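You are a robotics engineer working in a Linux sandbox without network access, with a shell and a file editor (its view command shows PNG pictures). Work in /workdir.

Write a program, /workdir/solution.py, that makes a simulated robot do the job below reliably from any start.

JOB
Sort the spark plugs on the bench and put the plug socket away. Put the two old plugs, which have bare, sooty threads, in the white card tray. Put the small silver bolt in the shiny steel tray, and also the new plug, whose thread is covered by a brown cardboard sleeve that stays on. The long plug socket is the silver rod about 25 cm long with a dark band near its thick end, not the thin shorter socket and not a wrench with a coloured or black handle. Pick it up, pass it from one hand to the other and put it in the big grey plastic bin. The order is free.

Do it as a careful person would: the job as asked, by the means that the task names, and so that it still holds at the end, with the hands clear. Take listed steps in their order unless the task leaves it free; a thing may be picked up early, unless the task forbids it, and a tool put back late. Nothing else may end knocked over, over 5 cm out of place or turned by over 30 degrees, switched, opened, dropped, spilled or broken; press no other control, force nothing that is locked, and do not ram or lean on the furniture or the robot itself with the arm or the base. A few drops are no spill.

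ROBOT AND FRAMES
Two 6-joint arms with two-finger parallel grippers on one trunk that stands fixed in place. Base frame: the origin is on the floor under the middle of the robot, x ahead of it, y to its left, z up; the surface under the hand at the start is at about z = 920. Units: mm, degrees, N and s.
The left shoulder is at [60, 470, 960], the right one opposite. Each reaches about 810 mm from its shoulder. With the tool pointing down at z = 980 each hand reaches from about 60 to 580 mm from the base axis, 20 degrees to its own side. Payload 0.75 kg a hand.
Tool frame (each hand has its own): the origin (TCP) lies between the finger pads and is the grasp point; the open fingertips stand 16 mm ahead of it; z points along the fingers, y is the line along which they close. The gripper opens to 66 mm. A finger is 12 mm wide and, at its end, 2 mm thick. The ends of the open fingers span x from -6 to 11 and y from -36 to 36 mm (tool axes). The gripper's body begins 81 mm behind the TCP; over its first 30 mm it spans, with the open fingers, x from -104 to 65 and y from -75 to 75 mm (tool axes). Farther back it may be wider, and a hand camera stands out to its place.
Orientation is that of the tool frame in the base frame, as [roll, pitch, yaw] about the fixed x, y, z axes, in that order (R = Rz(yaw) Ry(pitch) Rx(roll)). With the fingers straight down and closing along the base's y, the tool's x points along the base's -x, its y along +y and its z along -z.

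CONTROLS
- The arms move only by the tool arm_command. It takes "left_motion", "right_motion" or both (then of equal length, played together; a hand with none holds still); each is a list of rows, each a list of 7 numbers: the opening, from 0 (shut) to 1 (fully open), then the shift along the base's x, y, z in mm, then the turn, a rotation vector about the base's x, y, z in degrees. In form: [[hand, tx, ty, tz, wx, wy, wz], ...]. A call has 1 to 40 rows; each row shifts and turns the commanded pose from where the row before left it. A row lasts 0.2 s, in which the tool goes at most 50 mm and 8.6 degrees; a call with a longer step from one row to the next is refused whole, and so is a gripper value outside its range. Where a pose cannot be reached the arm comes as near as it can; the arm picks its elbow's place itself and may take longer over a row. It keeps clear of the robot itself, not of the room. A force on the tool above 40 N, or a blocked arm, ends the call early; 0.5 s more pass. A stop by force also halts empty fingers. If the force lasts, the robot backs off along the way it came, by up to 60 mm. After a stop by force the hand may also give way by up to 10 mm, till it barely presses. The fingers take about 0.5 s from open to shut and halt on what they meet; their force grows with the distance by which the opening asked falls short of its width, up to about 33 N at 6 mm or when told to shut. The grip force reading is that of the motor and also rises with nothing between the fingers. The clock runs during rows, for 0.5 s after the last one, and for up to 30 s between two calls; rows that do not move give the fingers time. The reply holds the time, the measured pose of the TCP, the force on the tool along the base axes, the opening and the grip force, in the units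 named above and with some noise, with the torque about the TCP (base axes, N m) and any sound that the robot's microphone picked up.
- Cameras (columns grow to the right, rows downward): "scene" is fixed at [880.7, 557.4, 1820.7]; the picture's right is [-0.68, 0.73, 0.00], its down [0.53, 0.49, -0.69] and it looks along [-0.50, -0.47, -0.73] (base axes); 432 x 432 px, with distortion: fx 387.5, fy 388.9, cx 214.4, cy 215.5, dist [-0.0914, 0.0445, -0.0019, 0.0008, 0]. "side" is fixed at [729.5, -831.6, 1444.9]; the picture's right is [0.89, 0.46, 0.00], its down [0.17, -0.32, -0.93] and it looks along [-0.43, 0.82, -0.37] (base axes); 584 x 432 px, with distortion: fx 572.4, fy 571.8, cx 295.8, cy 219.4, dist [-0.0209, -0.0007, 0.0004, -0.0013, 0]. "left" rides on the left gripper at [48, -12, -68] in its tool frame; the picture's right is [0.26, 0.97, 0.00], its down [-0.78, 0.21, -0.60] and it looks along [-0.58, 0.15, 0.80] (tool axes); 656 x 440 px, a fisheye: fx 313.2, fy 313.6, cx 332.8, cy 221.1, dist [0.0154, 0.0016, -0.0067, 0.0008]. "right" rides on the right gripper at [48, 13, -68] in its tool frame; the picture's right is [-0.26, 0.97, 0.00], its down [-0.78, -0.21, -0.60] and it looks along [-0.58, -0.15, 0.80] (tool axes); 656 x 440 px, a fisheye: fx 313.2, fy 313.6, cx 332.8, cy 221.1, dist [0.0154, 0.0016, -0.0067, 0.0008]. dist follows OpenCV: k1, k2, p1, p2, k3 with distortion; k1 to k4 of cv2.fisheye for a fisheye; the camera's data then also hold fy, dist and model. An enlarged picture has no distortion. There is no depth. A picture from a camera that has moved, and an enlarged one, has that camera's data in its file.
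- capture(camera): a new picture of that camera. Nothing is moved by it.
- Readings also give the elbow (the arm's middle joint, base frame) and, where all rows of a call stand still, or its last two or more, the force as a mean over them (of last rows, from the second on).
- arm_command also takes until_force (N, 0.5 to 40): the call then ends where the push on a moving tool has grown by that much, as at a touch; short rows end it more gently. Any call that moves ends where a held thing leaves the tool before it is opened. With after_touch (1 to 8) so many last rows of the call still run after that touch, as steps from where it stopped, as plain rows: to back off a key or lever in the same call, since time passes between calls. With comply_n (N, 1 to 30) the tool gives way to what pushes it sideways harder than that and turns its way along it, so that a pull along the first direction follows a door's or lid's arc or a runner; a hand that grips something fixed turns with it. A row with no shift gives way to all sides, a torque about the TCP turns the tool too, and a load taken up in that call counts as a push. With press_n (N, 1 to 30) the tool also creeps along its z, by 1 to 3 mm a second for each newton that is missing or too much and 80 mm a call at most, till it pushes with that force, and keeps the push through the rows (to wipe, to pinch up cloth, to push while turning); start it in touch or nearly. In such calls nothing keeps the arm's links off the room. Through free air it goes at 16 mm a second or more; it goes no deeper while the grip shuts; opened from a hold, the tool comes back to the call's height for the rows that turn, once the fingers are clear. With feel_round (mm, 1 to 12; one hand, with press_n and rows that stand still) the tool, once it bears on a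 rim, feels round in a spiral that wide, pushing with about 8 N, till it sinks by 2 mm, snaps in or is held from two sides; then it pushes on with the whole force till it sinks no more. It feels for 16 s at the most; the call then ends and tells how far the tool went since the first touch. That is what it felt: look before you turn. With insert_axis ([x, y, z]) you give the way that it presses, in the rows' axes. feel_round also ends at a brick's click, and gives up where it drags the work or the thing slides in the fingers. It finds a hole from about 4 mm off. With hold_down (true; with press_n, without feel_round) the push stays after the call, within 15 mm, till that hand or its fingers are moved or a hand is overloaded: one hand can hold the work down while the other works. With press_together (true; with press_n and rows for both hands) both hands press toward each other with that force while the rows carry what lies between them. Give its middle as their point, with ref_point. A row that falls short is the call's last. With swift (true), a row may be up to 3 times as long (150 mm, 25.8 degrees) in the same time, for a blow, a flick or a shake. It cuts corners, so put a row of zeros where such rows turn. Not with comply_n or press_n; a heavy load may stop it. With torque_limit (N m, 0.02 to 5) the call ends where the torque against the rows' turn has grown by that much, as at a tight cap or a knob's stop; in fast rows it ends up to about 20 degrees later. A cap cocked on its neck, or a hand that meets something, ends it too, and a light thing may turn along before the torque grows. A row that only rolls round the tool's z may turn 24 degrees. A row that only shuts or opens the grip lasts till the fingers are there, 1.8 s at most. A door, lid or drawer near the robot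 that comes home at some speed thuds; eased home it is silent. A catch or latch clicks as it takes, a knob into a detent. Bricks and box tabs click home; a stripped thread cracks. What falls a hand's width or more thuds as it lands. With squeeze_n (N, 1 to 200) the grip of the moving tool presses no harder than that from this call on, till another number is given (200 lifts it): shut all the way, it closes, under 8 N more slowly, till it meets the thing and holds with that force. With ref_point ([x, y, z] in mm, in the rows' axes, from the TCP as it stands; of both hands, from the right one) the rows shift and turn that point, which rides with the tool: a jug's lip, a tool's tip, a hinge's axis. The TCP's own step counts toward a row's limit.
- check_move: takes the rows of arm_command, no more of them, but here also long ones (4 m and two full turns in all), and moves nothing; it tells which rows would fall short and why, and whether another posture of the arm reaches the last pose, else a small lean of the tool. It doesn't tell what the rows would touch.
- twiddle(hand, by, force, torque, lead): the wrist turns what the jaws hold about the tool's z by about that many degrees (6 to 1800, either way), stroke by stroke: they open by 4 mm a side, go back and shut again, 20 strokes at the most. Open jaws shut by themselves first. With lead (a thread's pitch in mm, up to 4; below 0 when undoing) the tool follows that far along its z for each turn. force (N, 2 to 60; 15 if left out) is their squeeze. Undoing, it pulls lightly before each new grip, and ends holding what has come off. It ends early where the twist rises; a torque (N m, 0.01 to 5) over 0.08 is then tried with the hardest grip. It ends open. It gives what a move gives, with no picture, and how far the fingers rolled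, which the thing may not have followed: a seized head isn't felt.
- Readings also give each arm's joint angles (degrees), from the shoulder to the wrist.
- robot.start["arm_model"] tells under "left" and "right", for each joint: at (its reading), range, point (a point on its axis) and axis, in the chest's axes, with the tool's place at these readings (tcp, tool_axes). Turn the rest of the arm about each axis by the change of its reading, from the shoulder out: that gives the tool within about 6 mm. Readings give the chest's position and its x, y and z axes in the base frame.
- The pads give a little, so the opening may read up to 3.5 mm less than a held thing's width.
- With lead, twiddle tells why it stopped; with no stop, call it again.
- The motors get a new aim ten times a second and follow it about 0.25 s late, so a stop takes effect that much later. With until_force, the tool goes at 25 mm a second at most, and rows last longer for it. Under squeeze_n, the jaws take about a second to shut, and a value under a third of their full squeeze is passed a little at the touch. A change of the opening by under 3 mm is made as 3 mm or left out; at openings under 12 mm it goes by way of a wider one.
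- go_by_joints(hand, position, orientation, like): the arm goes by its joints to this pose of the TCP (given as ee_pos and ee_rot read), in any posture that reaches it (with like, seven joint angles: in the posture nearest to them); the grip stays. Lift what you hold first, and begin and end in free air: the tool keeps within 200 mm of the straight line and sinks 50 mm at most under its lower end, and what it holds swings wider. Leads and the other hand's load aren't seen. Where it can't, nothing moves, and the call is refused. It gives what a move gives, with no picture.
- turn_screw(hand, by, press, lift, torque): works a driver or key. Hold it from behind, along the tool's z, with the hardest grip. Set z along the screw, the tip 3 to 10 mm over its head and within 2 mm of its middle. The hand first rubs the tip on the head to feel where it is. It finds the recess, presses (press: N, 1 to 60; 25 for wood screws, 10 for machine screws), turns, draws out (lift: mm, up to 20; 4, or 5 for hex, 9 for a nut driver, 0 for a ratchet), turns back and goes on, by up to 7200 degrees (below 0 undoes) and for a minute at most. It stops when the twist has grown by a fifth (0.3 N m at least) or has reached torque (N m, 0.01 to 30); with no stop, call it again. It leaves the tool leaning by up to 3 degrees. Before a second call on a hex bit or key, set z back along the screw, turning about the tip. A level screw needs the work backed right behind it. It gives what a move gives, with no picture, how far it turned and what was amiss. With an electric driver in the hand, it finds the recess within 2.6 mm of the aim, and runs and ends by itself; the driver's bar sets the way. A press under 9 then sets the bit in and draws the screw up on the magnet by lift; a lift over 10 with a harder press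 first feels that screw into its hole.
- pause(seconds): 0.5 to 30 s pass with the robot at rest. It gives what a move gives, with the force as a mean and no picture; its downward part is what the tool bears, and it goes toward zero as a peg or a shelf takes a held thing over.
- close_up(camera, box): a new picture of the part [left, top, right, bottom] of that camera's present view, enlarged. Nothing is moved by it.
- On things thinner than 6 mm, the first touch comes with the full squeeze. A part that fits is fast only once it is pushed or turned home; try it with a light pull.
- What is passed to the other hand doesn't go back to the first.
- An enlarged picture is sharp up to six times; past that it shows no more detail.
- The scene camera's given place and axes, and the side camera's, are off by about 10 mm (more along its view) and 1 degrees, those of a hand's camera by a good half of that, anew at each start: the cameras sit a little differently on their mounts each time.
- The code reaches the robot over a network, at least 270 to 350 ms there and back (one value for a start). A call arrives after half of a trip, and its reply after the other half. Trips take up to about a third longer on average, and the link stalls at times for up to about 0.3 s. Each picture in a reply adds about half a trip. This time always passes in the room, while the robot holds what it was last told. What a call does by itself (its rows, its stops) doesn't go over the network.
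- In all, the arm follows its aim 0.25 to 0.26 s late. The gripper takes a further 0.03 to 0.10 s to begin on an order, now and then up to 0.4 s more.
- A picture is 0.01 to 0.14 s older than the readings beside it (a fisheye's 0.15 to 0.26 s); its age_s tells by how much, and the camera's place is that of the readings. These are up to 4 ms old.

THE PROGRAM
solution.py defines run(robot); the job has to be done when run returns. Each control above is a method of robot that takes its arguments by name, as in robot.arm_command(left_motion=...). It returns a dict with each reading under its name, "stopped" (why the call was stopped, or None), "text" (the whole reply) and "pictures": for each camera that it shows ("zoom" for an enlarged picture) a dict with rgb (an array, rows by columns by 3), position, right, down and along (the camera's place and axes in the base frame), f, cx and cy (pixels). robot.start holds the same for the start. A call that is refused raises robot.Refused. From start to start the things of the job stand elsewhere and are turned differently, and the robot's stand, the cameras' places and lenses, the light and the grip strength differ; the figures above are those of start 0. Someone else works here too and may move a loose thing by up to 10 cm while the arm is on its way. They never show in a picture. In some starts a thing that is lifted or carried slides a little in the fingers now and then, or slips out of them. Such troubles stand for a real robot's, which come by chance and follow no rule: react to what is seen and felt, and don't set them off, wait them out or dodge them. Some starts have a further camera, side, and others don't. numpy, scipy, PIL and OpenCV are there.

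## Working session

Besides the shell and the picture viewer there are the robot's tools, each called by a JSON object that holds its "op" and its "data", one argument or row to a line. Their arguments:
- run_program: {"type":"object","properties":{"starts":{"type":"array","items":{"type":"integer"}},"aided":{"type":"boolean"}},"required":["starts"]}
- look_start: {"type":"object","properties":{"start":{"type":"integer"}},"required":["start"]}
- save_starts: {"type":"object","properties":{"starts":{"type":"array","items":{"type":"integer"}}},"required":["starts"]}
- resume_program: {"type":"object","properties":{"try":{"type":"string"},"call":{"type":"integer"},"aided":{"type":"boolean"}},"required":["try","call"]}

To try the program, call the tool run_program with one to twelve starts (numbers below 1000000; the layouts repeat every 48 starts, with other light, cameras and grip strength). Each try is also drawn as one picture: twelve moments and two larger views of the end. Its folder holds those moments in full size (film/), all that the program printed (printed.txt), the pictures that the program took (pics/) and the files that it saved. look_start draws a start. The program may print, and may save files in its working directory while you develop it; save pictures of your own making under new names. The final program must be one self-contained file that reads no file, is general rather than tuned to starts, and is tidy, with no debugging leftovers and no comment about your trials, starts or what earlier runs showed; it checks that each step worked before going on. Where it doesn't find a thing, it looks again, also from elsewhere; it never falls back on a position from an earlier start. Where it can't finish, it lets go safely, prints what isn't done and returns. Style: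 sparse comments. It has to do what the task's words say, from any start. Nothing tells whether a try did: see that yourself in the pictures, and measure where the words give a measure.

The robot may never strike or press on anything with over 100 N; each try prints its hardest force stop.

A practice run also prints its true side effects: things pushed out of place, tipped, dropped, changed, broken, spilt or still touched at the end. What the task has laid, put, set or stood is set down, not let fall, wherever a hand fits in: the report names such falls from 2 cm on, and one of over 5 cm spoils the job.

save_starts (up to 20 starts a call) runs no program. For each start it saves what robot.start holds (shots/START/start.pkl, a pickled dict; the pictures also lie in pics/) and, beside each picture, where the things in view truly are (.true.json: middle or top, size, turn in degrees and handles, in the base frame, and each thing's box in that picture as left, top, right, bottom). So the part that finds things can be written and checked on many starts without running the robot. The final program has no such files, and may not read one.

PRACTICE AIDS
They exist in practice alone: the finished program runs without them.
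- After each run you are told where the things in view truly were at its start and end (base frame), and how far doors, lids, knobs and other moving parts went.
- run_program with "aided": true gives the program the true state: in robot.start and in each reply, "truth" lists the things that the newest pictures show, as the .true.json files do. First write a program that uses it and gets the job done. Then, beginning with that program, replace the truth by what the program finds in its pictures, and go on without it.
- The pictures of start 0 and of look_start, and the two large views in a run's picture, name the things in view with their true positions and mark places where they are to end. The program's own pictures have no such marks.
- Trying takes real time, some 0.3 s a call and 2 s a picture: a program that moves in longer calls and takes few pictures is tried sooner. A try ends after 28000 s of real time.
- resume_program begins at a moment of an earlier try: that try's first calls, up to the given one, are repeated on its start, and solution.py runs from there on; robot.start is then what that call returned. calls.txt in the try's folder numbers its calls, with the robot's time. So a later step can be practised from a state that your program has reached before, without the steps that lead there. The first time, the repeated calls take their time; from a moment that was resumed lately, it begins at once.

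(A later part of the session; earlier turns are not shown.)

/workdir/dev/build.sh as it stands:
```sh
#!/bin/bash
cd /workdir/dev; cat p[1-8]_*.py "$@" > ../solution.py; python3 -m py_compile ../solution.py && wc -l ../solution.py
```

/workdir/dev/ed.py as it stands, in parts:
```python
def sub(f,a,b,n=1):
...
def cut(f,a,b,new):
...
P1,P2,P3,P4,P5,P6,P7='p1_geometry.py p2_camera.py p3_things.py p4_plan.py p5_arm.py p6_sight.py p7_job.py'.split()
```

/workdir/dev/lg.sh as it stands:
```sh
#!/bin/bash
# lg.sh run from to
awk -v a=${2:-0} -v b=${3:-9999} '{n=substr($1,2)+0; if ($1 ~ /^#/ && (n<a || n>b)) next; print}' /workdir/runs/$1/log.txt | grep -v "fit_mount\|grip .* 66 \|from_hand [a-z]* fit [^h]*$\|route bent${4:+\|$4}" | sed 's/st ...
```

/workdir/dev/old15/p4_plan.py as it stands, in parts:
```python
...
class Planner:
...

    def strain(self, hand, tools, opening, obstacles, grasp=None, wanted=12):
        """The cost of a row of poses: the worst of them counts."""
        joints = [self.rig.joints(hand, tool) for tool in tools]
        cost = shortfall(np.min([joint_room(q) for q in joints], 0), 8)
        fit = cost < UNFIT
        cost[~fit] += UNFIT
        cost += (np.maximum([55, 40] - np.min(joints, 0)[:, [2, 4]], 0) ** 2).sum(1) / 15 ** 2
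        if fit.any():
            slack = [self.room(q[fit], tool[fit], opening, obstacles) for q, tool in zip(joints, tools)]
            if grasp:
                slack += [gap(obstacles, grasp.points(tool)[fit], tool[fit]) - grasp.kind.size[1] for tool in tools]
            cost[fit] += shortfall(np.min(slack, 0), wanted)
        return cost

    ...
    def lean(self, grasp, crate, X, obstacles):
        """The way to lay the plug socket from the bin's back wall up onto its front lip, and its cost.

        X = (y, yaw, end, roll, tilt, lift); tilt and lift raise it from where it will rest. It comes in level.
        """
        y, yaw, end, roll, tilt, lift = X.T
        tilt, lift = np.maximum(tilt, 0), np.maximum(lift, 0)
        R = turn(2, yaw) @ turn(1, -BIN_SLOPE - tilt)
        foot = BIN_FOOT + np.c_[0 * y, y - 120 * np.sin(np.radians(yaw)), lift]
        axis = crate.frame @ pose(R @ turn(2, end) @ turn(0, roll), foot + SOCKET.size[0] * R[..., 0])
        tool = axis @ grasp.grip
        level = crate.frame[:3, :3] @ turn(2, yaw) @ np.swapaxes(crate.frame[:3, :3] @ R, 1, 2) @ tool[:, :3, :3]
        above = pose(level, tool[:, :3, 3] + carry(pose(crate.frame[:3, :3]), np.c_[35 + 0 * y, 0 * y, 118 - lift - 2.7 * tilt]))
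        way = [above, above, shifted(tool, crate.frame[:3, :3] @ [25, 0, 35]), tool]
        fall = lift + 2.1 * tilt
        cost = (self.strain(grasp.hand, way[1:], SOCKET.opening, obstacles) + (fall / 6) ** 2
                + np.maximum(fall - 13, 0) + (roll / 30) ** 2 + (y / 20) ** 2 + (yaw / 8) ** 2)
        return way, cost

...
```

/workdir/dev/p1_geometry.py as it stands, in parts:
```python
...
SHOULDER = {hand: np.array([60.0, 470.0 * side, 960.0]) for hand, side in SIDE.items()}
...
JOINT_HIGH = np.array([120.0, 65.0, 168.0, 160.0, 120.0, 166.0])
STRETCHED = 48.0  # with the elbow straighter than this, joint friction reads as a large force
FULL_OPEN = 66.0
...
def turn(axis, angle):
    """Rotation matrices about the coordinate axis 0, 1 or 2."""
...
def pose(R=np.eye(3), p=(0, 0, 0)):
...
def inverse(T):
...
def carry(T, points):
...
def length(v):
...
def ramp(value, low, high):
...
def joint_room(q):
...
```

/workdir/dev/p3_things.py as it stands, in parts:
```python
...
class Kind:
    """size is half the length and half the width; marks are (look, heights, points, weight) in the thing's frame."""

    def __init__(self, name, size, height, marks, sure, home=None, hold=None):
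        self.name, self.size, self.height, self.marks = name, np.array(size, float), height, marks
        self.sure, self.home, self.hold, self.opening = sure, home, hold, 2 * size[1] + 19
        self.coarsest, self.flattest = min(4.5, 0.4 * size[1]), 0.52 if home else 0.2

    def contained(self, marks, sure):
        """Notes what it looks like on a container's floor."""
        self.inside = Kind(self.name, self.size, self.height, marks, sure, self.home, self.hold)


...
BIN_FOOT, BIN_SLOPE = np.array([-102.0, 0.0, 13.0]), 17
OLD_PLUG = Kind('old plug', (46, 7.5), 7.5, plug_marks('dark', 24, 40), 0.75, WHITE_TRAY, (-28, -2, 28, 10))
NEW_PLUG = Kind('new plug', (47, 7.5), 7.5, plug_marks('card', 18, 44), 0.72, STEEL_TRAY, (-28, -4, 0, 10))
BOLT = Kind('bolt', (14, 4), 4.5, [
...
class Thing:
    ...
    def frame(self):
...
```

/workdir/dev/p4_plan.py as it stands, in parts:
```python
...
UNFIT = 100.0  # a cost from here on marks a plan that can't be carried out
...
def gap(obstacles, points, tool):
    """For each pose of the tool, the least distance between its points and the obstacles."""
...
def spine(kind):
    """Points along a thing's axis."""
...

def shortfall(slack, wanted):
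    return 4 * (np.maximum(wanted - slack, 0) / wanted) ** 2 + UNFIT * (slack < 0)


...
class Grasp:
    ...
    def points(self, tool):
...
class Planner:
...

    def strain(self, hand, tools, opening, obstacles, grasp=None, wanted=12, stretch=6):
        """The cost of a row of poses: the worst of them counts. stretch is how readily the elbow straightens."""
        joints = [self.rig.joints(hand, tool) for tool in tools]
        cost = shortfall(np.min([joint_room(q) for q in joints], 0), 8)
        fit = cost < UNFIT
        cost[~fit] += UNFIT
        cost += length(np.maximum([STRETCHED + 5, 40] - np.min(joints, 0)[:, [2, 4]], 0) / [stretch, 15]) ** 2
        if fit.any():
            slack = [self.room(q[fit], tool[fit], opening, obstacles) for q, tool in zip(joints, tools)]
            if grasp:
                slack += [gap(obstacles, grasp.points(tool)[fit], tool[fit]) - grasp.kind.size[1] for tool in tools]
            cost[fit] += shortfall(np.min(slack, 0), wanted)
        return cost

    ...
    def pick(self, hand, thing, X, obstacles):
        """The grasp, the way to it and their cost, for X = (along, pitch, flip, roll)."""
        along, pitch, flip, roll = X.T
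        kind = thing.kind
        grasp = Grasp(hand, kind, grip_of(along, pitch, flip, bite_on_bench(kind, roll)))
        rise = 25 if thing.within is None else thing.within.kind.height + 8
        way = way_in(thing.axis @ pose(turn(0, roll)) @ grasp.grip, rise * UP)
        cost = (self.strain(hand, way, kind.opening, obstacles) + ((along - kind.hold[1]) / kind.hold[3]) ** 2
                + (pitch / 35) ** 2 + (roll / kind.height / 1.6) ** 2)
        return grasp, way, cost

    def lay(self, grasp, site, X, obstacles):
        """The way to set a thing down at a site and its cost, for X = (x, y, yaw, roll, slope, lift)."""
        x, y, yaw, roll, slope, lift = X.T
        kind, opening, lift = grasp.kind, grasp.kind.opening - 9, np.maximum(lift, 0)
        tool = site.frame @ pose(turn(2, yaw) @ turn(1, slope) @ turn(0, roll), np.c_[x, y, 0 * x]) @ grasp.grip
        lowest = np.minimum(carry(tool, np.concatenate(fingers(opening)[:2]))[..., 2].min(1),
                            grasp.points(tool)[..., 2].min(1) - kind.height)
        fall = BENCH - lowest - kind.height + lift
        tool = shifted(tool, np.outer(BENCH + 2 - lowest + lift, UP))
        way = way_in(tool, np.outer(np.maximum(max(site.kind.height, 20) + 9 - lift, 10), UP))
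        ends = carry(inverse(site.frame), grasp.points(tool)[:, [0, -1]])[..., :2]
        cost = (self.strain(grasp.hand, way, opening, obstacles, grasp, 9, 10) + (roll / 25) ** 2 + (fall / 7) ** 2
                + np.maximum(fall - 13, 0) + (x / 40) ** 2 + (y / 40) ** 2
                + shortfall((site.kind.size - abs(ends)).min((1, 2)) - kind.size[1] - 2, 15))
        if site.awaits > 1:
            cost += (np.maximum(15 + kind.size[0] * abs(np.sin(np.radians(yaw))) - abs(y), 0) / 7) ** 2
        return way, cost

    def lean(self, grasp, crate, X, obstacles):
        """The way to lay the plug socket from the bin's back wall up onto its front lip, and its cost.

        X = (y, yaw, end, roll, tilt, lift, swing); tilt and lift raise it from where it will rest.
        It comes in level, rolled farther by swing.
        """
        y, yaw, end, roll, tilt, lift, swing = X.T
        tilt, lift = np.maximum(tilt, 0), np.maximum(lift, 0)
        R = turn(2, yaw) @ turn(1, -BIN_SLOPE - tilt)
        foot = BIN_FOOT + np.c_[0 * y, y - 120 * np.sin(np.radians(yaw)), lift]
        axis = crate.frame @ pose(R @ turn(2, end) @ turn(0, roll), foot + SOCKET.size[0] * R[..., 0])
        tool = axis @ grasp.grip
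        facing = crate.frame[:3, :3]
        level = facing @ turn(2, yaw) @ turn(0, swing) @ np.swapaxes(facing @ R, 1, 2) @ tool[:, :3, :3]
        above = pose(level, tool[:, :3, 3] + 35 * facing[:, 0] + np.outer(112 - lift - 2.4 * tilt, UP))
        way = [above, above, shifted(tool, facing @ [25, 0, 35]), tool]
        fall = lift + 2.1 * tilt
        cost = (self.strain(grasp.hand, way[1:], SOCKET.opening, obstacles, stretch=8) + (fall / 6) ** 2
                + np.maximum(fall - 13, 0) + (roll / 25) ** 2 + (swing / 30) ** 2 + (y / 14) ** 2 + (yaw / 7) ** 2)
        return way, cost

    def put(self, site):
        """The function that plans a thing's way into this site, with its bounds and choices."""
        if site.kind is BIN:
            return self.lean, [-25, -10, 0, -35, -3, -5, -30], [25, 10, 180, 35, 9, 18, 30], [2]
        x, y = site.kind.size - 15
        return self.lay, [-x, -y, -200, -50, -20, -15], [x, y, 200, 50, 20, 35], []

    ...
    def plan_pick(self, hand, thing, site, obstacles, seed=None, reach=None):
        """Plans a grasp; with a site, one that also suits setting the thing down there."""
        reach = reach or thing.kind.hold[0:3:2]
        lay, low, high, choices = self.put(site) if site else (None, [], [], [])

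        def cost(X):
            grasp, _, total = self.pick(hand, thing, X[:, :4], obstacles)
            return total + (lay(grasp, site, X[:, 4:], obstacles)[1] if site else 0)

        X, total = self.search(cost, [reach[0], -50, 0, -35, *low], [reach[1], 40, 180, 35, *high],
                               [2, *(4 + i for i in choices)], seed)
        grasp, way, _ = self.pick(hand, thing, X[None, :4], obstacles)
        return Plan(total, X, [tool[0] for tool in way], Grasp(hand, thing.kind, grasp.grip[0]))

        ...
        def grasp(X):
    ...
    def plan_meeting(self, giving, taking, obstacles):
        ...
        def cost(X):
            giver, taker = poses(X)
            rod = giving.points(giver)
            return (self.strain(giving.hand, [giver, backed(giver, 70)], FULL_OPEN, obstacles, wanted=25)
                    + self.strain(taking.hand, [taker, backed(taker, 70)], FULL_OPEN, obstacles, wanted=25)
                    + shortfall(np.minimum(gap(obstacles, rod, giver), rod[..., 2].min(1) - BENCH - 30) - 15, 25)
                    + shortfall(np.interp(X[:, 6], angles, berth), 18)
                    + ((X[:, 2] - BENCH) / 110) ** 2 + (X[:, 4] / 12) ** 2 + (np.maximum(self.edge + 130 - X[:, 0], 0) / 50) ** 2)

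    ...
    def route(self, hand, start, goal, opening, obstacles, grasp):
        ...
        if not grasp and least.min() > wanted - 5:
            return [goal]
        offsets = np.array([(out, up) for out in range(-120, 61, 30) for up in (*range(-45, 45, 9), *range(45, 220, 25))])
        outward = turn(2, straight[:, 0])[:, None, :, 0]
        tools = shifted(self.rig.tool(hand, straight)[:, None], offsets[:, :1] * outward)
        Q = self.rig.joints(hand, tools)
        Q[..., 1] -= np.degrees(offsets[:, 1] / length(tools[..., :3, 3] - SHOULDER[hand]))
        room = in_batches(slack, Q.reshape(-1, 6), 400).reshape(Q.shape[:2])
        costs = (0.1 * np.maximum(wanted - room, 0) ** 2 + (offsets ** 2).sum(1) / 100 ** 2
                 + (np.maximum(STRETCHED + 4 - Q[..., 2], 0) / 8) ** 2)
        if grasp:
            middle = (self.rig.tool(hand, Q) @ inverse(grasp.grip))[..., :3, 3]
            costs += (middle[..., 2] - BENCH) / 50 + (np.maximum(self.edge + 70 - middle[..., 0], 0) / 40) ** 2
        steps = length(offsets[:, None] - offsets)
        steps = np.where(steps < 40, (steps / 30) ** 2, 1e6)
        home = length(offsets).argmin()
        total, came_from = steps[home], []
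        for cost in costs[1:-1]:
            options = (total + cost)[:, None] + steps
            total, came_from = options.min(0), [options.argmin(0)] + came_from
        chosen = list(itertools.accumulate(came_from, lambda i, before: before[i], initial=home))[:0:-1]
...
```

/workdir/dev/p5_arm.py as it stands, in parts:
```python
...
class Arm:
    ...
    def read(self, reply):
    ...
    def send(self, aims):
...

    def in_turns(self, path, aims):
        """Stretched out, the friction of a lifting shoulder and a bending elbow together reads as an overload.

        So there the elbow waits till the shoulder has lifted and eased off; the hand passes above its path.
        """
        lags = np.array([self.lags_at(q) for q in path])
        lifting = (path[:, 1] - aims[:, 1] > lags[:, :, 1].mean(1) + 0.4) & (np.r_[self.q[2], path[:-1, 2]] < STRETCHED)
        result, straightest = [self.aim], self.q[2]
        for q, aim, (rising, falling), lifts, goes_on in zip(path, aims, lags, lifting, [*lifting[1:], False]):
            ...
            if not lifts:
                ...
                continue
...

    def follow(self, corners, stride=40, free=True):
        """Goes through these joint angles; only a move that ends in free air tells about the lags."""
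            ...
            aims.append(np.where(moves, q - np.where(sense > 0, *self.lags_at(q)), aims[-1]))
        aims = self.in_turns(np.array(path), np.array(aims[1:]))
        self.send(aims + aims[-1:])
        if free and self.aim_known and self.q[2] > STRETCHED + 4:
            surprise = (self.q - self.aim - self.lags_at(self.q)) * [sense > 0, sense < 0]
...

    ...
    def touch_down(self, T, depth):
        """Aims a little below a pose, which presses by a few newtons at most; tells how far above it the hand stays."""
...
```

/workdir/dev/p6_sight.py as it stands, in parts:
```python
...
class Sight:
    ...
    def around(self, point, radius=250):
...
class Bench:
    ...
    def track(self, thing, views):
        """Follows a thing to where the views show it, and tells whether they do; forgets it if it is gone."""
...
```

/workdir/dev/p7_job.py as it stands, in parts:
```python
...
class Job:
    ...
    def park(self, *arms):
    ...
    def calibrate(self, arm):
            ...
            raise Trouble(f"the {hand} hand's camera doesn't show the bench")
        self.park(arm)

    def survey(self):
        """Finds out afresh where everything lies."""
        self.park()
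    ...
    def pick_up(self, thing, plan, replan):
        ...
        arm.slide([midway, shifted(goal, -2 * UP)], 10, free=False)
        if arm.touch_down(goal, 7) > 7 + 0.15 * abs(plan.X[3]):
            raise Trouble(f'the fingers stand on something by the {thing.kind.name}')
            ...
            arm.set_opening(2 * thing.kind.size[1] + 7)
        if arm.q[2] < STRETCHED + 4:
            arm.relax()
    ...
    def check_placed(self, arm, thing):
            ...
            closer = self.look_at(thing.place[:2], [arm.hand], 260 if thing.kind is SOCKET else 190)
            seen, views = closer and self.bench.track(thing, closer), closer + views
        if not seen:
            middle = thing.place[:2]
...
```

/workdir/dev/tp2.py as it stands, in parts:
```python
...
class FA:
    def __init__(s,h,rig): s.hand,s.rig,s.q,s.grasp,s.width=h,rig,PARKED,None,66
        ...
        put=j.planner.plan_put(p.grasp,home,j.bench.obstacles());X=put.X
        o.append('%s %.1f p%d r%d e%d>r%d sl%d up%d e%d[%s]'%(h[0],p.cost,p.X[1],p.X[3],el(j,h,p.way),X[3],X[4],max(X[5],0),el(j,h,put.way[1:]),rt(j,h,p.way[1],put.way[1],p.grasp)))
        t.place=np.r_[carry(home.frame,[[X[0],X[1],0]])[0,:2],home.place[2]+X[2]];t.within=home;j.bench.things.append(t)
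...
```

View /tmp/v.png

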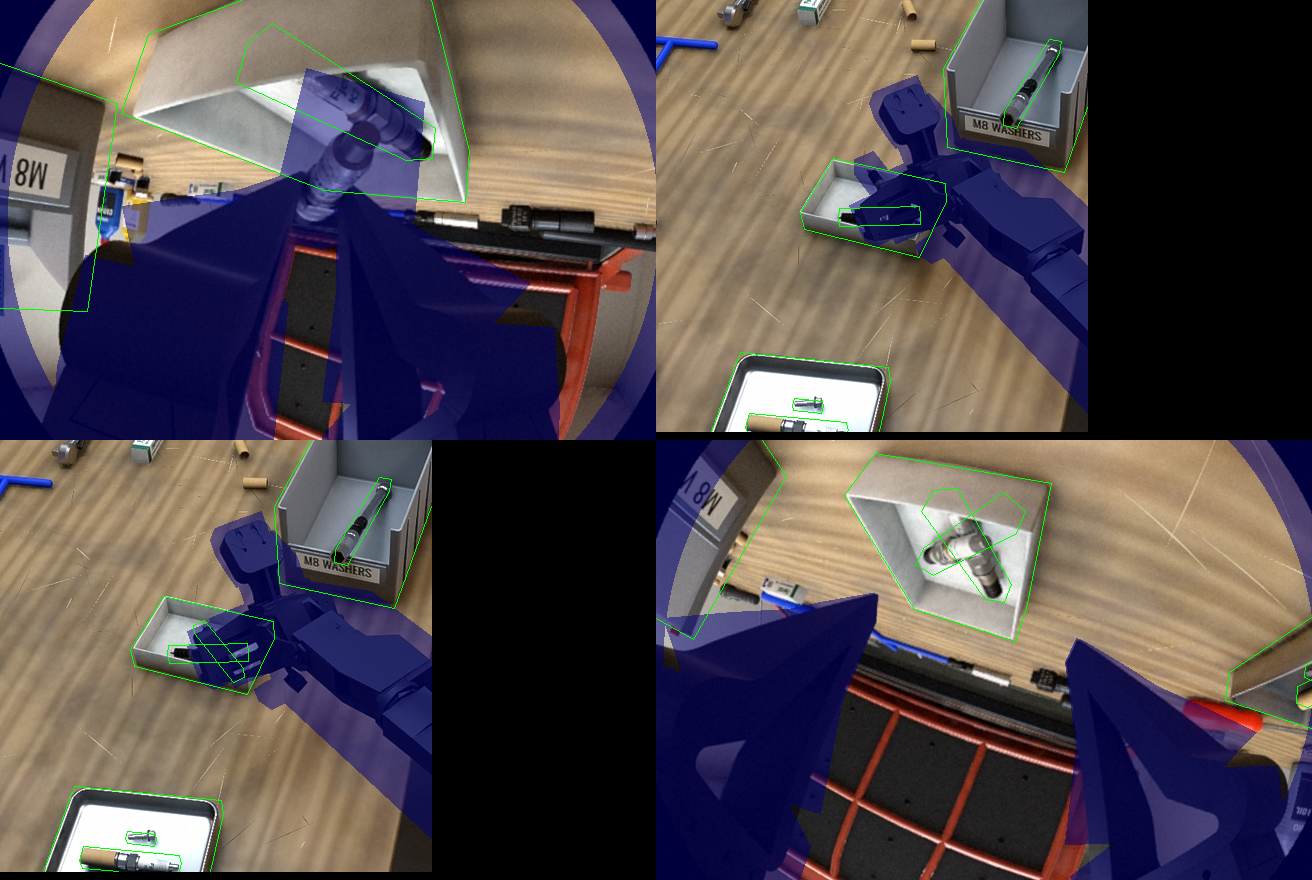

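```bash
cd /workdir/dev; mkdir -p old19; cp p[1-7]_*.py old19/; cat ed.py; cat > /tmp/e.py <<'E'
exec(open('ed.py').read())
sub(P1,"STRETCHED = 48.0  # with the elbow straighter than this, joint friction reads as a large force","STRETCHED = 46.0  # with the elbow straighter than this, joint friction can read as an overload")
cut(P4,"    def strain(self","        if fit.any():",'''    def strain(self, hand, tools, opening, obstacles, grasp=None, wanted=12):
        """The cost of a row of poses: the worst of them counts."""
        joints = [self.rig.joints(hand, tool) for tool in tools]
        cost = shortfall(np.min([joint_room(q) for q in joints], 0), 8)
        fit = cost < UNFIT
        cost[~fit] += UNFIT
        elbow, wrist = np.min(joints, 0)[:, [2, 4]].T
        cost += below(elbow, STRETCHED + 9, 6) + below(elbow, STRETCHED, 1.2) + below(wrist, 40, 15)
''')
sub(P4,"def shortfall(slack, wanted):\n    return 4 * (np.maximum(wanted - slack, 0) / wanted) ** 2 + UNFIT * (slack < 0)",
"def below(value, wanted, scale):\n    return (np.maximum(wanted - value, 0) / scale) ** 2\n\n\ndef shortfall(slack, wanted):\n    return below(slack, wanted, wanted / 2) + UNFIT * (slack < 0)")
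sub(P4,"""                + (pitch / 35) ** 2 + (roll / kind.height / 1.6) ** 2)
        return grasp""","""                + 8 * ramp(abs(along - kind.shoulder), 9, 5) + (pitch / 35) ** 2 + (roll / kind.height / 1.6) ** 2)
        return grasp""")
cut(P4,"        ends = carry(inverse(site.frame)","        return way, cost",'''        ends = carry(inverse(site.frame), grasp.points(tool)[:, [0, -1]])[..., :2]
        margin = (site.kind.size - abs(ends)).min((1, 2)) - kind.size[1] - 2
        at_rest = carry(site.frame @ pose(turn(2, yaw), np.c_[x, y, 0 * x + kind.height + 2]), spine(kind))
        apart_by = gap([o for o in obstacles if isinstance(o, Capsule)], at_rest, tool) - kind.size[1]
        cost = (self.strain(grasp.hand, way, opening, obstacles, grasp, 9) + (roll / 30) ** 2 + (fall / 8) ** 2
                + 3 * ramp(fall, 13, 18) + below(-fall, -32, 1) + (x / 40) ** 2 + (y / 40) ** 2
                + shortfall(margin, 15) + below(margin, 9, 3) + below(apart_by, 5, 3.5))
        if site.awaits > 1:
            cost += below(abs(y) - kind.size[0] * abs(np.sin(np.radians(yaw))), 15, 6)
''')
sub(P4,"SOCKET.opening, obstacles, stretch=8)","SOCKET.opening, obstacles)")
sub(P4,"[-x, -y, -200, -50, -20, -15], [x, y, 200, 50, 20, 35]","[-x, -y, -200, -62, -20, -15], [x, y, 200, 62, 20, 35]")
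sub(P4,"[reach[0], -50, 0, -35, *low]","[reach[0], -53, 0, -35, *low]")
sub(P4,"+ (np.maximum(self.edge + 130 - X[:, 0], 0) / 50) ** 2)","+ below(X[:, 0], self.edge + 130, 50))")
sub(P4,"""        costs = (0.1 * np.maximum(wanted - room, 0) ** 2 + (offsets ** 2).sum(1) / 100 ** 2
                 + (np.maximum(STRETCHED + 4 - Q[..., 2], 0) / 8) ** 2)""","""        costs = below(room, wanted, 3) + (offsets ** 2).sum(1) / 100 ** 2 + below(Q[..., 2], STRETCHED + 4, 3)""")
sub(P4,"(np.maximum(self.edge + 70 - middle[..., 0], 0) / 40) ** 2","below(middle[..., 0], self.edge + 70, 40)")
sub(P3,"""    def __init__(self, name, size, height, marks, sure, home=None, hold=None):""","""    def __init__(self, name, size, height, marks, sure, home=None, hold=None, shoulder=np.inf):""")
sub(P3,"self.sure, self.home, self.hold, self.opening = sure, home, hold, 2 * size[1] + 19","self.sure, self.home, self.hold, self.shoulder = sure, home, hold, shoulder\n        self.opening = 2 * size[1] + 19")
sub(P3,'''    """size is half the length and half the width; marks are (look, heights, points, weight) in the thing's frame."""''','''    """size is half the length and half the width; marks are (look, heights, points, weight) in the thing's frame.

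    hold is where along its axis it is gripped (from, best, to, leeway); at its shoulder the fingers would slide off.
    """''')
sub(P3,"WHITE_TRAY, (-28, -2, 28, 10))","WHITE_TRAY, (-29, 0, 28, 11), -13)")
sub(P3,"STEEL_TRAY, (-28, -4, 0, 10))","STEEL_TRAY, (-29, -2, 1, 11), -13)")
cut(P5,"    def in_turns(self","    def follow(self","")
sub(P5,"""        aims = self.in_turns(np.array(path), np.array(aims[1:]))
        self.send(aims + aims[-1:])
        if free and self.aim_known and self.q[2] > STRETCHED + 4:""","""        self.send(aims[1:] + aims[-1:])
        if free and self.aim_known:""")
E
python3 /tmp/e.py; export OMP_NUM_THREADS=1 OPENBLAS_NUM_THREADS=1
sed -i "s/o.append('%s %.1f p%d r%d e%d>r%d sl%d up%d e%d\[%s\]'%(h\[0\],p.cost,p.X\[1\],p.X\[3\],el(j,h,p.way),X\[3\],X\[4\],max(X\[5\],0),el(j,h,put.way\[1:\]),/o.append('%s %.1f a%d p%d r%d e%d>y%d w%d r%d sl%d f%d e%d[%s]'%(h[0],p.cost,p.X[0],p.X[1],p.X[3],el(j,h,p.way),X[1],(X[2]+90)%180-90,X[3],X[4],(put.way[3]@inverse(p.grasp.grip))[2,3]-BENCH-2-t.kind.height,el(j,h,put.way[1:]),/" tp2.py
(python3 tp2.py p 2 12 22 26 > /tmp/a.txt &  python3 tp2.py p 39 7 24 37 > /tmp/b.txt; wait); cat /tmp/a.txt /tmp/b.txt
```

```text
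def sub(f,a,b,n=1):
    s=open(f).read(); assert s.count(a)>=1,(f,a); open(f,'w').write(s.replace(a,b) if n==0 else s.replace(a,b,n))
def cut(f,a,b,new):
    s=open(f).read(); i=s.index(a); j=s.index(b,i) if b else len(s); open(f,'w').write(s[:i]+new+s[j:])
P1,P2,P3,P4,P5,P6,P7='p1_geometry.py p2_camera.py p3_things.py p4_plan.py p5_arm.py p6_sight.py p7_job.py'.split()
2 l 1.9 a0 p10 r-2 e68>y14 w0 r27 sl6 f4 e53[h86,e53] | l 3.6 a-6 p-33 r-9 e51>y-16 w89 r0 sl8 f1 e65[h65,e53] | r 28.0 a22 p-15 r24 e52>y-21 w-3 r-35 sl-20 f21 e47[h93,e47] | r 22.5 a-3 p-26 r-5 e51>y1 w-6 r-54 sl14 f27 e48[h111,e48] 25s
12 l 4.7 a-21 p-13 r1 e72>y14 w0 r26 sl1 f4 e54[h60,e54] | l 3.4 a-3 p-38 r-8 e51>y-16 w-89 r0 sl8 f1 e64[h64,e54] | l 17.3 a3 p-32 r-13 e62>y16 w-8 r-6 sl-18 f16 e46[h81,e46] | l 18.2 a-26 p-45 r-15 e48>y-12 w-15 r-6 sl-1 f12 e49[h70,e48] 24s
22 l 0.8 a1 p-23 r1 e78>y-14 w0 r-1 sl-1 f1 e55[h63,e55] | l 3.1 a-5 p-37 r-8 e52>y13 w14 r-2 sl4 f0 e55[h62,e54] | r 29.7 a-22 p-36 r8 e65>y-12 w8 r22 sl-13 f28 e45[h66,e45] | r 26.2 a2 p-34 r-11 e53>y15 w20 r6 sl-20 f22 e46[h126,e46] 23s
26 l 2.7 a-3 p20 r-3 e82>y17 w3 r25 sl-4 f5 e54[h92,e54] | l 3.1 a-5 p-41 r-7 e51>y-14 w-89 r0 sl10 f2 e66[h64,e54] | l 21.8 a-22 p-26 r-9 e57>y-13 w1 r-47 sl20 f15 e46[h82,e46] | l 24.6 a-22 p-35 r-22 e50>y6 w-2 r-51 sl18 f12 e45[h80,e45] 25s
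39 l 1.6 a-2 p0 r-5 e55>y-12 w0 r-20 sl4 f4 e55[h61,e55] | l 3.9 a-6 p-36 r-8 e52>y22 w84 r-5 sl9 f1 e54[h62,e54] | r 18.6 a8 p-35 r7 e56>y20 w-9 r-2 sl-20 f23 e46[h83,e46] | r 17.2 a-22 p-37 r-3 e72>y-8 w-24 r0 sl-10 f13 e46[h70,e46] 32s
7 l 0.7 a-1 p14 r1 e56>y14 w0 r-5 sl3 f2 e59[h58,e59] | l 0.6 a-3 p-12 r-1 e54>y-17 w88 r-3 sl-7 f1 e57[h56,e57] | l 13.2 a-23 p26 r4 e67>y-14 w-1 r47 sl17 f12 e49[h124,e49] | l 13.1 a15 p-25 r-14 e54>y9 w11 r19 sl-20 f14 e49[h88,e49] 26s
24 l 3.2 a1 p0 r-7 e56>y-15 w0 r26 sl0 f4 e53[h76,e53] | l 3.7 a-6 p-32 r-9 e51>y15 w-89 r0 sl8 f1 e66[h64,e54] | l 8.6 a1 p-45 r-4 e63>y12 w0 r-1 sl-2 f12 e48[h70,e48] | l 10.3 a-3 p-41 r-23 e51>y-16 w-12 r0 sl-5 f11 e49[h69,e49] 25s
37 l 0.6 a1 p18 r0 e96>y-14 w0 r3 sl0 f0 e62[h75,e62] | l 0.4 a-5 p-12 r0 e54>y17 w89 r0 sl-2 f0 e59[h57,e59] | r 13.5 a-22 p-43 r14 e66>y12 w0 r-1 sl-2 f12 e48[h71,e48] | r 16.5 a-3 p-43 r-5 e64>y-14 w-9 r0 sl-6 f14 e45[h71,e45] 25s
```

```bash
cd /workdir; ls runs/014_start22 | grep -v '^v' ; cat runs/014_start22/printed.txt | cut -c1-200 | head -20; grep -n 'left the tool' runs/*/log.txt | cut -c1-170
```

```text
calls.txt
film
film.png
force.txt
log.txt
pics
printed.txt
solution.py
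Setback: the left arm was stopped (stopped in row 4 (left hand): the held thing left the tool; the commanded pose is now the measured one).
Setback: the left arm was stopped (stopped in row 1 (left hand): the force on the tool passed its limit at 40 N (the readings are from after the stop); the commanded pose is now the measured one).
Setback: the right arm was stopped (stopped in row 6 (right hand): the held thing left the tool; the commanded pose is now the measured one).
Setback: the left arm was stopped (stopped in row 11 (left hand): the held thing left the tool; the commanded pose is now the measured one).
Setback: the old plug is out of reach.
Setback: the old plug is out of reach.
Setback: the old plug is out of reach.
Setback: the old plug is out of reach.
Setback: the old plug is out of reach.
Setback: the old plug is out of reach.
Setback: the old plug is out of reach.
Not done: the bolt isn't known to be in the steel tray.
Not done: the old plug isn't known to be in the white tray.
runs/014_start22/log.txt:17:#38 71s !! ['stopped in row 4 (left hand): the held thing left the tool; the commanded pose is now the measured one'] elbows 85.3 92.6
runs/014_start22/log.txt:18:#38 71s PRINT Setback: the left arm was stopped (stopped in row 4 (left hand): the held thing left the tool; the commanded pose is now the mea
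runs/014_start22/log.txt:62:#124 215s !! ['heard: thud', 'stopped in row 6 (right hand): the held thing left the tool; the commanded pose is now the measured one'] elbows
runs/014_start22/log.txt:63:#124 215s PRINT Setback: the right arm was stopped (stopped in row 6 (right hand): the held thing left the tool; the commanded pose is now the
runs/014_start22/log.txt:123:#252 439s !! ['stopped in row 11 (left hand): the held thing left the tool; the commanded pose is now the measured one'] elbows 59.2 91.6
runs/014_start22/log.txt:124:#252 439s PRINT Setback: the left arm was stopped (stopped in row 11 (left hand): the held thing left the tool; the commanded pose is now the
runs/015_start1/log.txt:76:#121 244s !! ['stopped in row 23 (left hand): the held thing left the tool; the commanded pose is now the measured one'] elbows 56.0 92.5
runs/015_start1/log.txt:77:#121 244s PRINT Setback: the left arm was stopped (stopped in row 23 (left hand): the held thing left the tool; the commanded pose is now the m
runs/019_start2/log.txt:136:#246 453s !! ['stopped in row 14 (left hand): the held thing left the tool; the commanded pose is now the measured one'] elbows 50.7 91.4
runs/019_start2/log.txt:137:#246 453s PRINT Setback: the left arm was stopped (stopped in row 14 (left hand): the held thing left the tool; the commanded pose is now the 
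runs/019_start22/log.txt:79:#120 241s !! ['stopped in row 1 (right hand): the held thing left the tool; the commanded pose is now the measured one'] elbows 91.5 75.3
runs/019_start22/log.txt:80:#120 241s PRINT Setback: the right arm was stopped (stopped in row 1 (right hand): the held thing left the tool; the commanded pose is now the
```

```bash
cd /workdir; dev/lg.sh 014_start22 28 60 'search\|face_bin' | head -24; echo ...; dev/lg.sh 014_start22 112 126 'search\|face_bin' | head; echo ...;  dev/lg.sh 014_start22 240 253 'search\|face_bin' | head; echo; dev/lg.sh 015_start1 112 122 'search\|face_bin' | head
```

```text
#28 54s locate new plug[469 156 355] err[4 4] 0.84 shown 1.00 moved 2 
#28 54s locate old plug[470 4 357] err[5 3] 0.69 shown 0.83 moved 2 
#32 60s locate new plug[474 155 358] err[9 3] 0.86 shown 1.00 moved 5 
#34 64s approach left new plug cost 0.9 [-6 -25 0 0 7 16 179 -6 -3 -9] miss [0.8 0.2 1.5]
#35 66s grip left 0 pad [465.8 157.5 921.2]
#38 71s !! ['row 4 (left hand): the held thing left the tool'] elbows 85.3 92.6
#38 71s PRINT Setback: the left arm was stopped (row 4 (left hand): the held thing left the tool).
#39 73s grip left 22 pad [440.8 157.3 999.4]
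#56 98s locate bolt[518 87 36] err[3 3] 0.91 shown 1.00 moved 2 
#59 102s locate bolt[519 89 37] err[4 5] 0.85 shown 1.00 moved 2 
...
#114 196s locate old plug[489 -66 356] err[4 3] 0.85 shown 1.00 moved 2 
#117 200s locate old plug[489 -65 355] err[4 4] 0.81 shown 0.97 moved 0 
#118 203s approach right old plug cost 14.9 [-20 -44 0 11 13 -9 -149 -0 -4 9] miss [-0.2 -1.6 -0.6]
#120 206s grip right 0 pad [471.6 -61.9 928.1]
#123 211s check_hold right w 8.8 held err[-4 -5 -1] slope 90/93 
#124 215s !! ['heard: thud', 'row 6 (right hand): the held thing left the tool'] elbows 91.3 73.4
#124 215s PRINT Setback: the right arm was stopped (row 6 (right hand): the held thing left the tool).
#125 218s grip right 22 pad [451.7 -27.3 1024 ]
...
#242 421s locate bolt[518 88 37] err[2 5] 0.88 shown 1.00 moved 2 
#246 428s approach left bolt cost 2.7 [-4 17 180 -16 2 -24 -170 -1 -11 -0] miss [2.9 -1.7 6.4]
#248 431s grip left 0 pad [517.6 85 925 ]
#251 436s check_hold left w 10.4 held err[-2 -5 -2] slope 90/82 
#252 439s !! ['row 11 (left hand): the held thing left the tool'] elbows 59.2 91.6
#252 439s PRINT Setback: the left arm was stopped (row 11 (left hand): the held thing left the tool).
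#253 442s grip left 22 pad [609.5 277.2 1017.8]

#114 228s locate old plug[368 103 -3] err[3 2] 0.83 shown 0.97 moved 1 
#115 230s approach left old plug cost 2.4 [-1 -16 0 -4 -12 -13 16 -9 -9 -15] miss [0.6 1.1 0.9]
#118 235s grip left 0 pad [369.4 104 923.2]
#120 238s check_hold left w 14.6 held err[-3 -3 -2] slope 90/92 
#120 238s route heights [50 51 52 54 65 68 63 67 72 66] 
#121 244s !! ['row 23 (left hand): the held thing left the tool'] elbows 56.0 92.5
#121 244s PRINT Setback: the left arm was stopped (row 23 (left hand): the held thing left the tool).
#122 246s grip left 22 pad [489.7 73.5 967.1]
```

```bash
cd /workdir/dev; cat > /tmp/e.py <<'E'
exec(open('ed.py').read())
sub(P7,"""        if arm.touch_down(goal, 7) > 7 + 0.15 * abs(plan.X[3]):""","""        softness = (length(goal[:3, 3] - SHOULDER[arm.hand]) / 600) ** 2
        if arm.touch_down(goal, np.clip(7 * softness, 3, 7)) > 7 + 0.15 * abs(plan.X[3]):""")
sub(P7,"if arm.q[2] < STRETCHED + 4:","if arm.q[2] < STRETCHED + 2:")
sub(P7,"""            seen, views = closer and self.bench.track(thing, closer), closer + views
""","""            self.park(arm)
            closer.append(self.sight.around(thing.frame[:3, 3], 150))
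            seen, views = self.bench.track(thing, closer), closer + views
""")
E
python3 /tmp/e.py; ./build.sh dbg.py
```

```text
1886 ../solution.py
```

{"op": "run_program", "data": {
  "starts": [2,22,26,39],
  "aided": true
}}

```text
start 2: the program ran to its end; ended at 342 s after 170 calls; force stops 0; side effects: none; picture: runs/020_start2/film.png
truly, at the start (base frame, mm): old number 1 spark plug middle [465.0, 1.0, 927.0], turned -90.0 degrees; white card tray middle [629.0, -33.0, 935.0], turned -79.0 degrees; old number 2 spark plug middle [485.0, -69.0, 927.0], turned -90.0 degrees; coil bolt middle [515.0, 84.0, 925.0], turned -90.0 degrees; steel parts tray middle [647.0, 305.0, 932.0], turned -102.0 degrees; new spark plug middle [465.0, 152.0, 927.0], turned -87.0 degrees; long spark plug socket middle [529.0, 325.0, 929.0], turned 0.0 degrees; parts bin middle [550.0, -220.0, 982.0], turned -90.0 degrees; cardboard plug sleeve middle [497.0, 151.0, 929.0], turned -87.0 degrees
truly, at the end (base frame, mm): old number 1 spark plug middle [662.0, -43.0, 931.0], turned -175.0 degrees; white card tray middle [629.0, -33.0, 935.0], turned -79.0 degrees; old number 2 spark plug middle [630.0, -37.0, 931.0], turned -168.0 degrees; coil bolt middle [628.0, 304.0, 929.0], turned 130.0 degrees; steel parts tray middle [645.0, 305.0, 932.0], turned -103.0 degrees; new spark plug middle [656.0, 305.0, 931.0], turned -7.0 degrees; long spark plug socket middle [529.0, -219.0, 969.0], turned -63.0 degrees; parts bin middle [550.0, -220.0, 982.0], turned -90.0 degrees
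truly, parts that move: end flap turns from 0 (shut) to 170 (open) degrees: 100 at the start, 100 to 100 on the way, 100 at the end; end flap turns from 0 (shut) to 170 (open) degrees: 100 at the start, 100 to 100 on the way, 100 at the end; end flap turns from 0 (shut) to 170 (open) degrees: 130 at the start, 130 to 130 on the way, 130 at the end; blue ratchet reverse lever turns from -25 (shut) to 25 (open) degrees: 25 at the start, 25 to 25 on the way, 25 at the end
The old plug was set down in the white tray, but doesn't show clearly there.
Done: the plugs and the bolt are in their trays, and the plug socket is in the bin.

start 22: the program ran to its end; ended at 475 s after 229 calls; force stops 1, the hardest at 40 N; side effects: none; picture: runs/020_start22/film.png
truly, at the start (base frame, mm): old number 1 spark plug middle [465.0, 1.0, 927.0], turned -90.0 degrees; white card tray middle [650.0, -21.0, 935.0], turned 175.0 degrees; old number 2 spark plug middle [485.0, -69.0, 927.0], turned -90.0 degrees; coil bolt middle [515.0, 84.0, 925.0], turned -90.0 degrees; steel parts tray middle [635.0, 254.0, 932.0], turned -175.0 degrees; new spark plug middle [465.0, 152.0, 927.0], turned -87.0 degrees; long spark plug socket middle [529.0, 325.0, 929.0], turned 0.0 degrees; parts bin middle [506.0, -258.0, 982.0], turned 175.0 degrees; cardboard plug sleeve middle [497.0, 151.0, 929.0], turned -87.0 degrees
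truly, at the end (base frame, mm): old number 1 spark plug middle [638.0, -19.0, 931.0], turned -73.0 degrees; white card tray middle [649.0, -21.0, 935.0], turned 175.0 degrees; old number 2 spark plug middle [630.0, 5.0, 931.0], turned -78.0 degrees; coil bolt middle [633.0, 238.0, 929.0], turned -108.0 degrees; steel parts tray middle [636.0, 252.0, 932.0], turned -175.0 degrees; new spark plug middle [630.0, 269.0, 931.0], turned -82.0 degrees; long spark plug socket middle [501.0, -248.0, 967.0], turned -95.0 degrees; parts bin middle [506.0, -259.0, 982.0], turned 175.0 degrees
truly, parts that move: end flap turns from 0 (shut) to 170 (open) degrees: 100 at the start, 100 to 100 on the way, 100 at the end; end flap turns from 0 (shut) to 170 (open) degrees: 100 at the start, 100 to 100 on the way, 100 at the end; end flap turns from 0 (shut) to 170 (open) degrees: 130 at the start, 130 to 130 on the way, 130 at the end
Setback: the left arm was stopped (stopped in row 1 (left hand): the force on the tool passed its limit at 40 N (the readings are from after the stop); the commanded pose is now the measured one).
Setback: the right arm was stopped (stopped in row 3 (right hand): the held thing left the tool; the commanded pose is now the measured one).
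Done: the plugs and the bolt are in their trays, and the plug socket is in the bin.

start 26: the program ran to its end; ended at 393 s after 204 calls; force stops 1, the hardest at 40 N; side effects: none; picture: runs/020_start26/film.png
truly, at the start (base frame, mm): old number 1 spark plug middle [465.0, 1.0, 927.0], turned -90.0 degrees; white card tray middle [643.0, 52.0, 935.0], turned -150.0 degrees; old number 2 spark plug middle [485.0, -69.0, 927.0], turned -90.0 degrees; coil bolt middle [515.0, 84.0, 925.0], turned -90.0 degrees; steel parts tray middle [664.0, 322.0, 932.0], turned -89.0 degrees; new spark plug middle [465.0, 152.0, 927.0], turned -87.0 degrees; long spark plug socket middle [529.0, 325.0, 929.0], turned 0.0 degrees; parts bin middle [506.0, -223.0, 982.0], turned 87.0 degrees; cardboard plug sleeve middle [497.0, 151.0, 929.0], turned -87.0 degrees
truly, at the end (base frame, mm): old number 1 spark plug middle [651.0, 24.0, 931.0], turned 118.0 degrees; white card tray middle [642.0, 53.0, 935.0], turned -150.0 degrees; old number 2 spark plug middle [626.0, 55.0, 931.0], turned -48.0 degrees; coil bolt middle [690.0, 319.0, 929.0], turned -128.0 degrees; steel parts tray middle [664.0, 322.0, 932.0], turned -89.0 degrees; new spark plug middle [657.0, 321.0, 931.0], turned 5.0 degrees; long spark plug socket middle [516.0, -210.0, 967.0], turned 173.0 degrees; parts bin middle [505.0, -223.0, 982.0], turned 87.0 degrees
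truly, parts that move: end flap turns from 0 (shut) to 170 (open) degrees: 100 at the start, 100 to 100 on the way, 100 at the end; end flap turns from 0 (shut) to 170 (open) degrees: 100 at the start, 100 to 100 on the way, 100 at the end; end flap turns from 0 (shut) to 170 (open) degrees: 130 at the start, 130 to 130 on the way, 130 at the end; blue ratchet reverse lever turns from -25 (shut) to 25 (open) degrees: 25 at the start, 25 to 25 on the way, 25 at the end; blue ratchet square drive turns from 0 (shut) to 360 (open) degrees: 0 at the start, 0 to 0 on the way, 0 at the end
Setback: the left arm was stopped (stopped in row 1 (left hand): the force on the tool passed its limit at 40 N (the readings are from after the stop); the commanded pose is now the measured one).
Done: the plugs and the bolt are in their trays, and the plug socket is in the bin.

start 39: the program ran to its end; ended at 352 s after 164 calls; force stops 0; side effects: none; picture: runs/020_start39/film.png
truly, at the start (base frame, mm): old number 1 spark plug middle [465.0, 1.0, 927.0], turned -90.0 degrees; white card tray middle [609.0, 19.0, 935.0], turned 73.0 degrees; old number 2 spark plug middle [485.0, -69.0, 927.0], turned -90.0 degrees; coil bolt middle [515.0, 84.0, 925.0], turned -90.0 degrees; steel parts tray middle [645.0, 289.0, 932.0], turned -89.0 degrees; new spark plug middle [465.0, 152.0, 927.0], turned -87.0 degrees; long spark plug socket middle [529.0, 325.0, 929.0], turned 0.0 degrees; parts bin middle [522.0, -282.0, 982.0], turned 93.0 degrees; cardboard plug sleeve middle [497.0, 151.0, 929.0], turned -87.0 degrees
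truly, at the end (base frame, mm): old number 1 spark plug middle [586.0, 19.0, 931.0], turned -20.0 degrees; white card tray middle [602.0, 21.0, 935.0], turned 72.0 degrees; old number 2 spark plug middle [616.0, 6.0, 931.0], turned 158.0 degrees; coil bolt middle [636.0, 288.0, 929.0], turned 82.0 degrees; steel parts tray middle [644.0, 289.0, 932.0], turned -89.0 degrees; new spark plug middle [662.0, 298.0, 931.0], turned -173.0 degrees; long spark plug socket middle [532.0, -266.0, 968.0], turned -99.0 degrees; parts bin middle [522.0, -282.0, 982.0], turned 93.0 degrees
truly, parts that move: end flap turns from 0 (shut) to 170 (open) degrees: 100 at the start, 100 to 100 on the way, 100 at the end; end flap turns from 0 (shut) to 170 (open) degrees: 100 at the start, 100 to 100 on the way, 100 at the end; end flap turns from 0 (shut) to 170 (open) degrees: 130 at the start, 130 to 130 on the way, 130 at the end; end flap turns from 0 (shut) to 170 (open) degrees: 0 at the start, 0 to 0 on the way, 0 at the end
Done: the plugs and the bolt are in their trays, and the plug socket is in the bin.
```

```bash
cd /workdir; for r in 020_start22 020_start26; do dev/lg.sh $r 0 400 'search\|face_bin\|locate' | grep -B5 -A2 '!!' | grep -v PRINT; n=$(grep -m1 '!!' runs/$r/log.txt | cut -d' ' -f1 | tr -d '#'); awk -v n=$n '$1>=n-3 && $1<=n' runs/$r/force.txt; echo; done; grep -h 'truth moved' runs/020_start39/log.txt | cut -c1-170
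```

```text
#69 127s approach left steel tray cost 0.2 [-2 -13 12 -3 -10 -2] miss [-0.3 0.7 -1.4] 
#69 127s check_hold left w 10.4 held err[-2 -7 -3] slope 80/80 
#71 130s grip left 22 pad [630.6 242.6 928.6]
#84 156s approach left old plug cost 30.5 [-23 -46 0 -16 -10 17 -11 0 -14 17] miss [-1 -0.3 -1.6]
#86 162s grip left 22 pad [449.4 4.5 929.5]
#87 162s !! ['row 1 (left hand): F 40 N; the commanded'] elbows 84.5 92.5
#95 174s reset left [-2.2 1.3 -13.6] was [-1.8 0.9 -12.7] time: 174.2 left_ee_pos: [400.1, 21.8, 1009.9] left_ee_rot: 
--
#146 291s look_at [507 -227] 1 
#148 294s route heights [270 268 261 254 245 235 224 212 199 185 178 178 177 149 111 82] 
#156 319s approach right old plug cost 28.3 [-22 -44 0 14 -10 -15 4 13 -11 19] miss [0.4 0.7 -0 ]
#158 324s grip right 22 pad [448.3 7 929.2]
#159 325s grip right 0 pad [448.7 6.4 927.7]
#161 329s !! ['row 3 (right hand): the held thing left the tool'] elbows 91.7 70.2
#162 331s grip right 22 pad [449.1 1.5 948.6]
85 left 59.9 29.3 0.0 84.2 -51.3 37.6 96.7 -1.2 -1.7 10.9
86 left 59.9 29.3 0.0 84.4 -52.2 37.2 97.4 -3.0 -2.3 13.6
87 left 59.9 29.4 0.0 84.5 -52.3 37.3 97.5 -0.1 -0.5 0.5

#72 128s approach left steel tray cost 0.8 [4 24 83 -6 -6 2] miss [-0.7 0.3 -0.9]
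#72 128s check_hold left w 10.5 held err[2 -4 -1] slope 83/88 
#74 131s grip left 22 pad [684.4 322.6 928.6]
#87 164s approach left old plug cost 20.2 [-4 26 180 -12 -7 13 1 -48 18 9] miss [1.7 -0.4 0.9]
#89 168s grip left 22 pad [462.6 4.4 926.3]
#90 170s !! ['row 1 (left hand): F 40 N; the commanded'] elbows 64.3 91.5
#98 182s reset left [-1.3 -1.1 -14.1] was [-1.7 0.1 -15 ] time: 181.7 left_ee_pos: [431.3, 10.0, 1025.7] left_ee_rot: 
88 left 53.7 36.0 0.0 63.9 -13.8 53.8 -125.1 6.4 -9.6 15.7
89 left 53.7 35.9 0.0 64.2 -13.9 53.4 -124.9 1.9 -6.3 18.1
90 left 53.7 35.9 0.0 64.3 -14.2 53.5 -124.6 -6.4 9.0 -3.9

#49 88s   truth moved new spark plug [659.0, 299.0, 934.0] [662.0, 298.0, 931.0] -173.0 tilt 93 hands [655.4, 292.4, 948.1] [244.8, -470.9, 1193.1]
#99 202s   truth moved old number 1 spark plug [590.0, 17.0, 948.0] [588.0, 18.0, 931.0] -19.0 tilt 93 hands [245.6, 470.7, 1193.8] [585.1, 6.7, 963.2]
#99 202s   truth moved white card tray [609.0, 19.0, 935.0] [605.0, 20.0, 935.0] 73.0 tilt 0 hands [245.6, 470.7, 1193.8] [585.1, 6.7, 963.2]
#124 261s   truth moved old number 2 spark plug [610.0, 8.0, 945.0] [616.0, 6.0, 931.0] 158.0 tilt 93 hands [244.5, 470.6, 1194.9] [604.1, -0.9, 960.6]
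#158 339s   truth moved long spark plug socket [532.0, -267.0, 976.0] [532.0, -269.0, 968.0] -94.0 tilt 74 hands [246.0, 471.2, 1195.4] [518.8, -266.3, 976.4]
```

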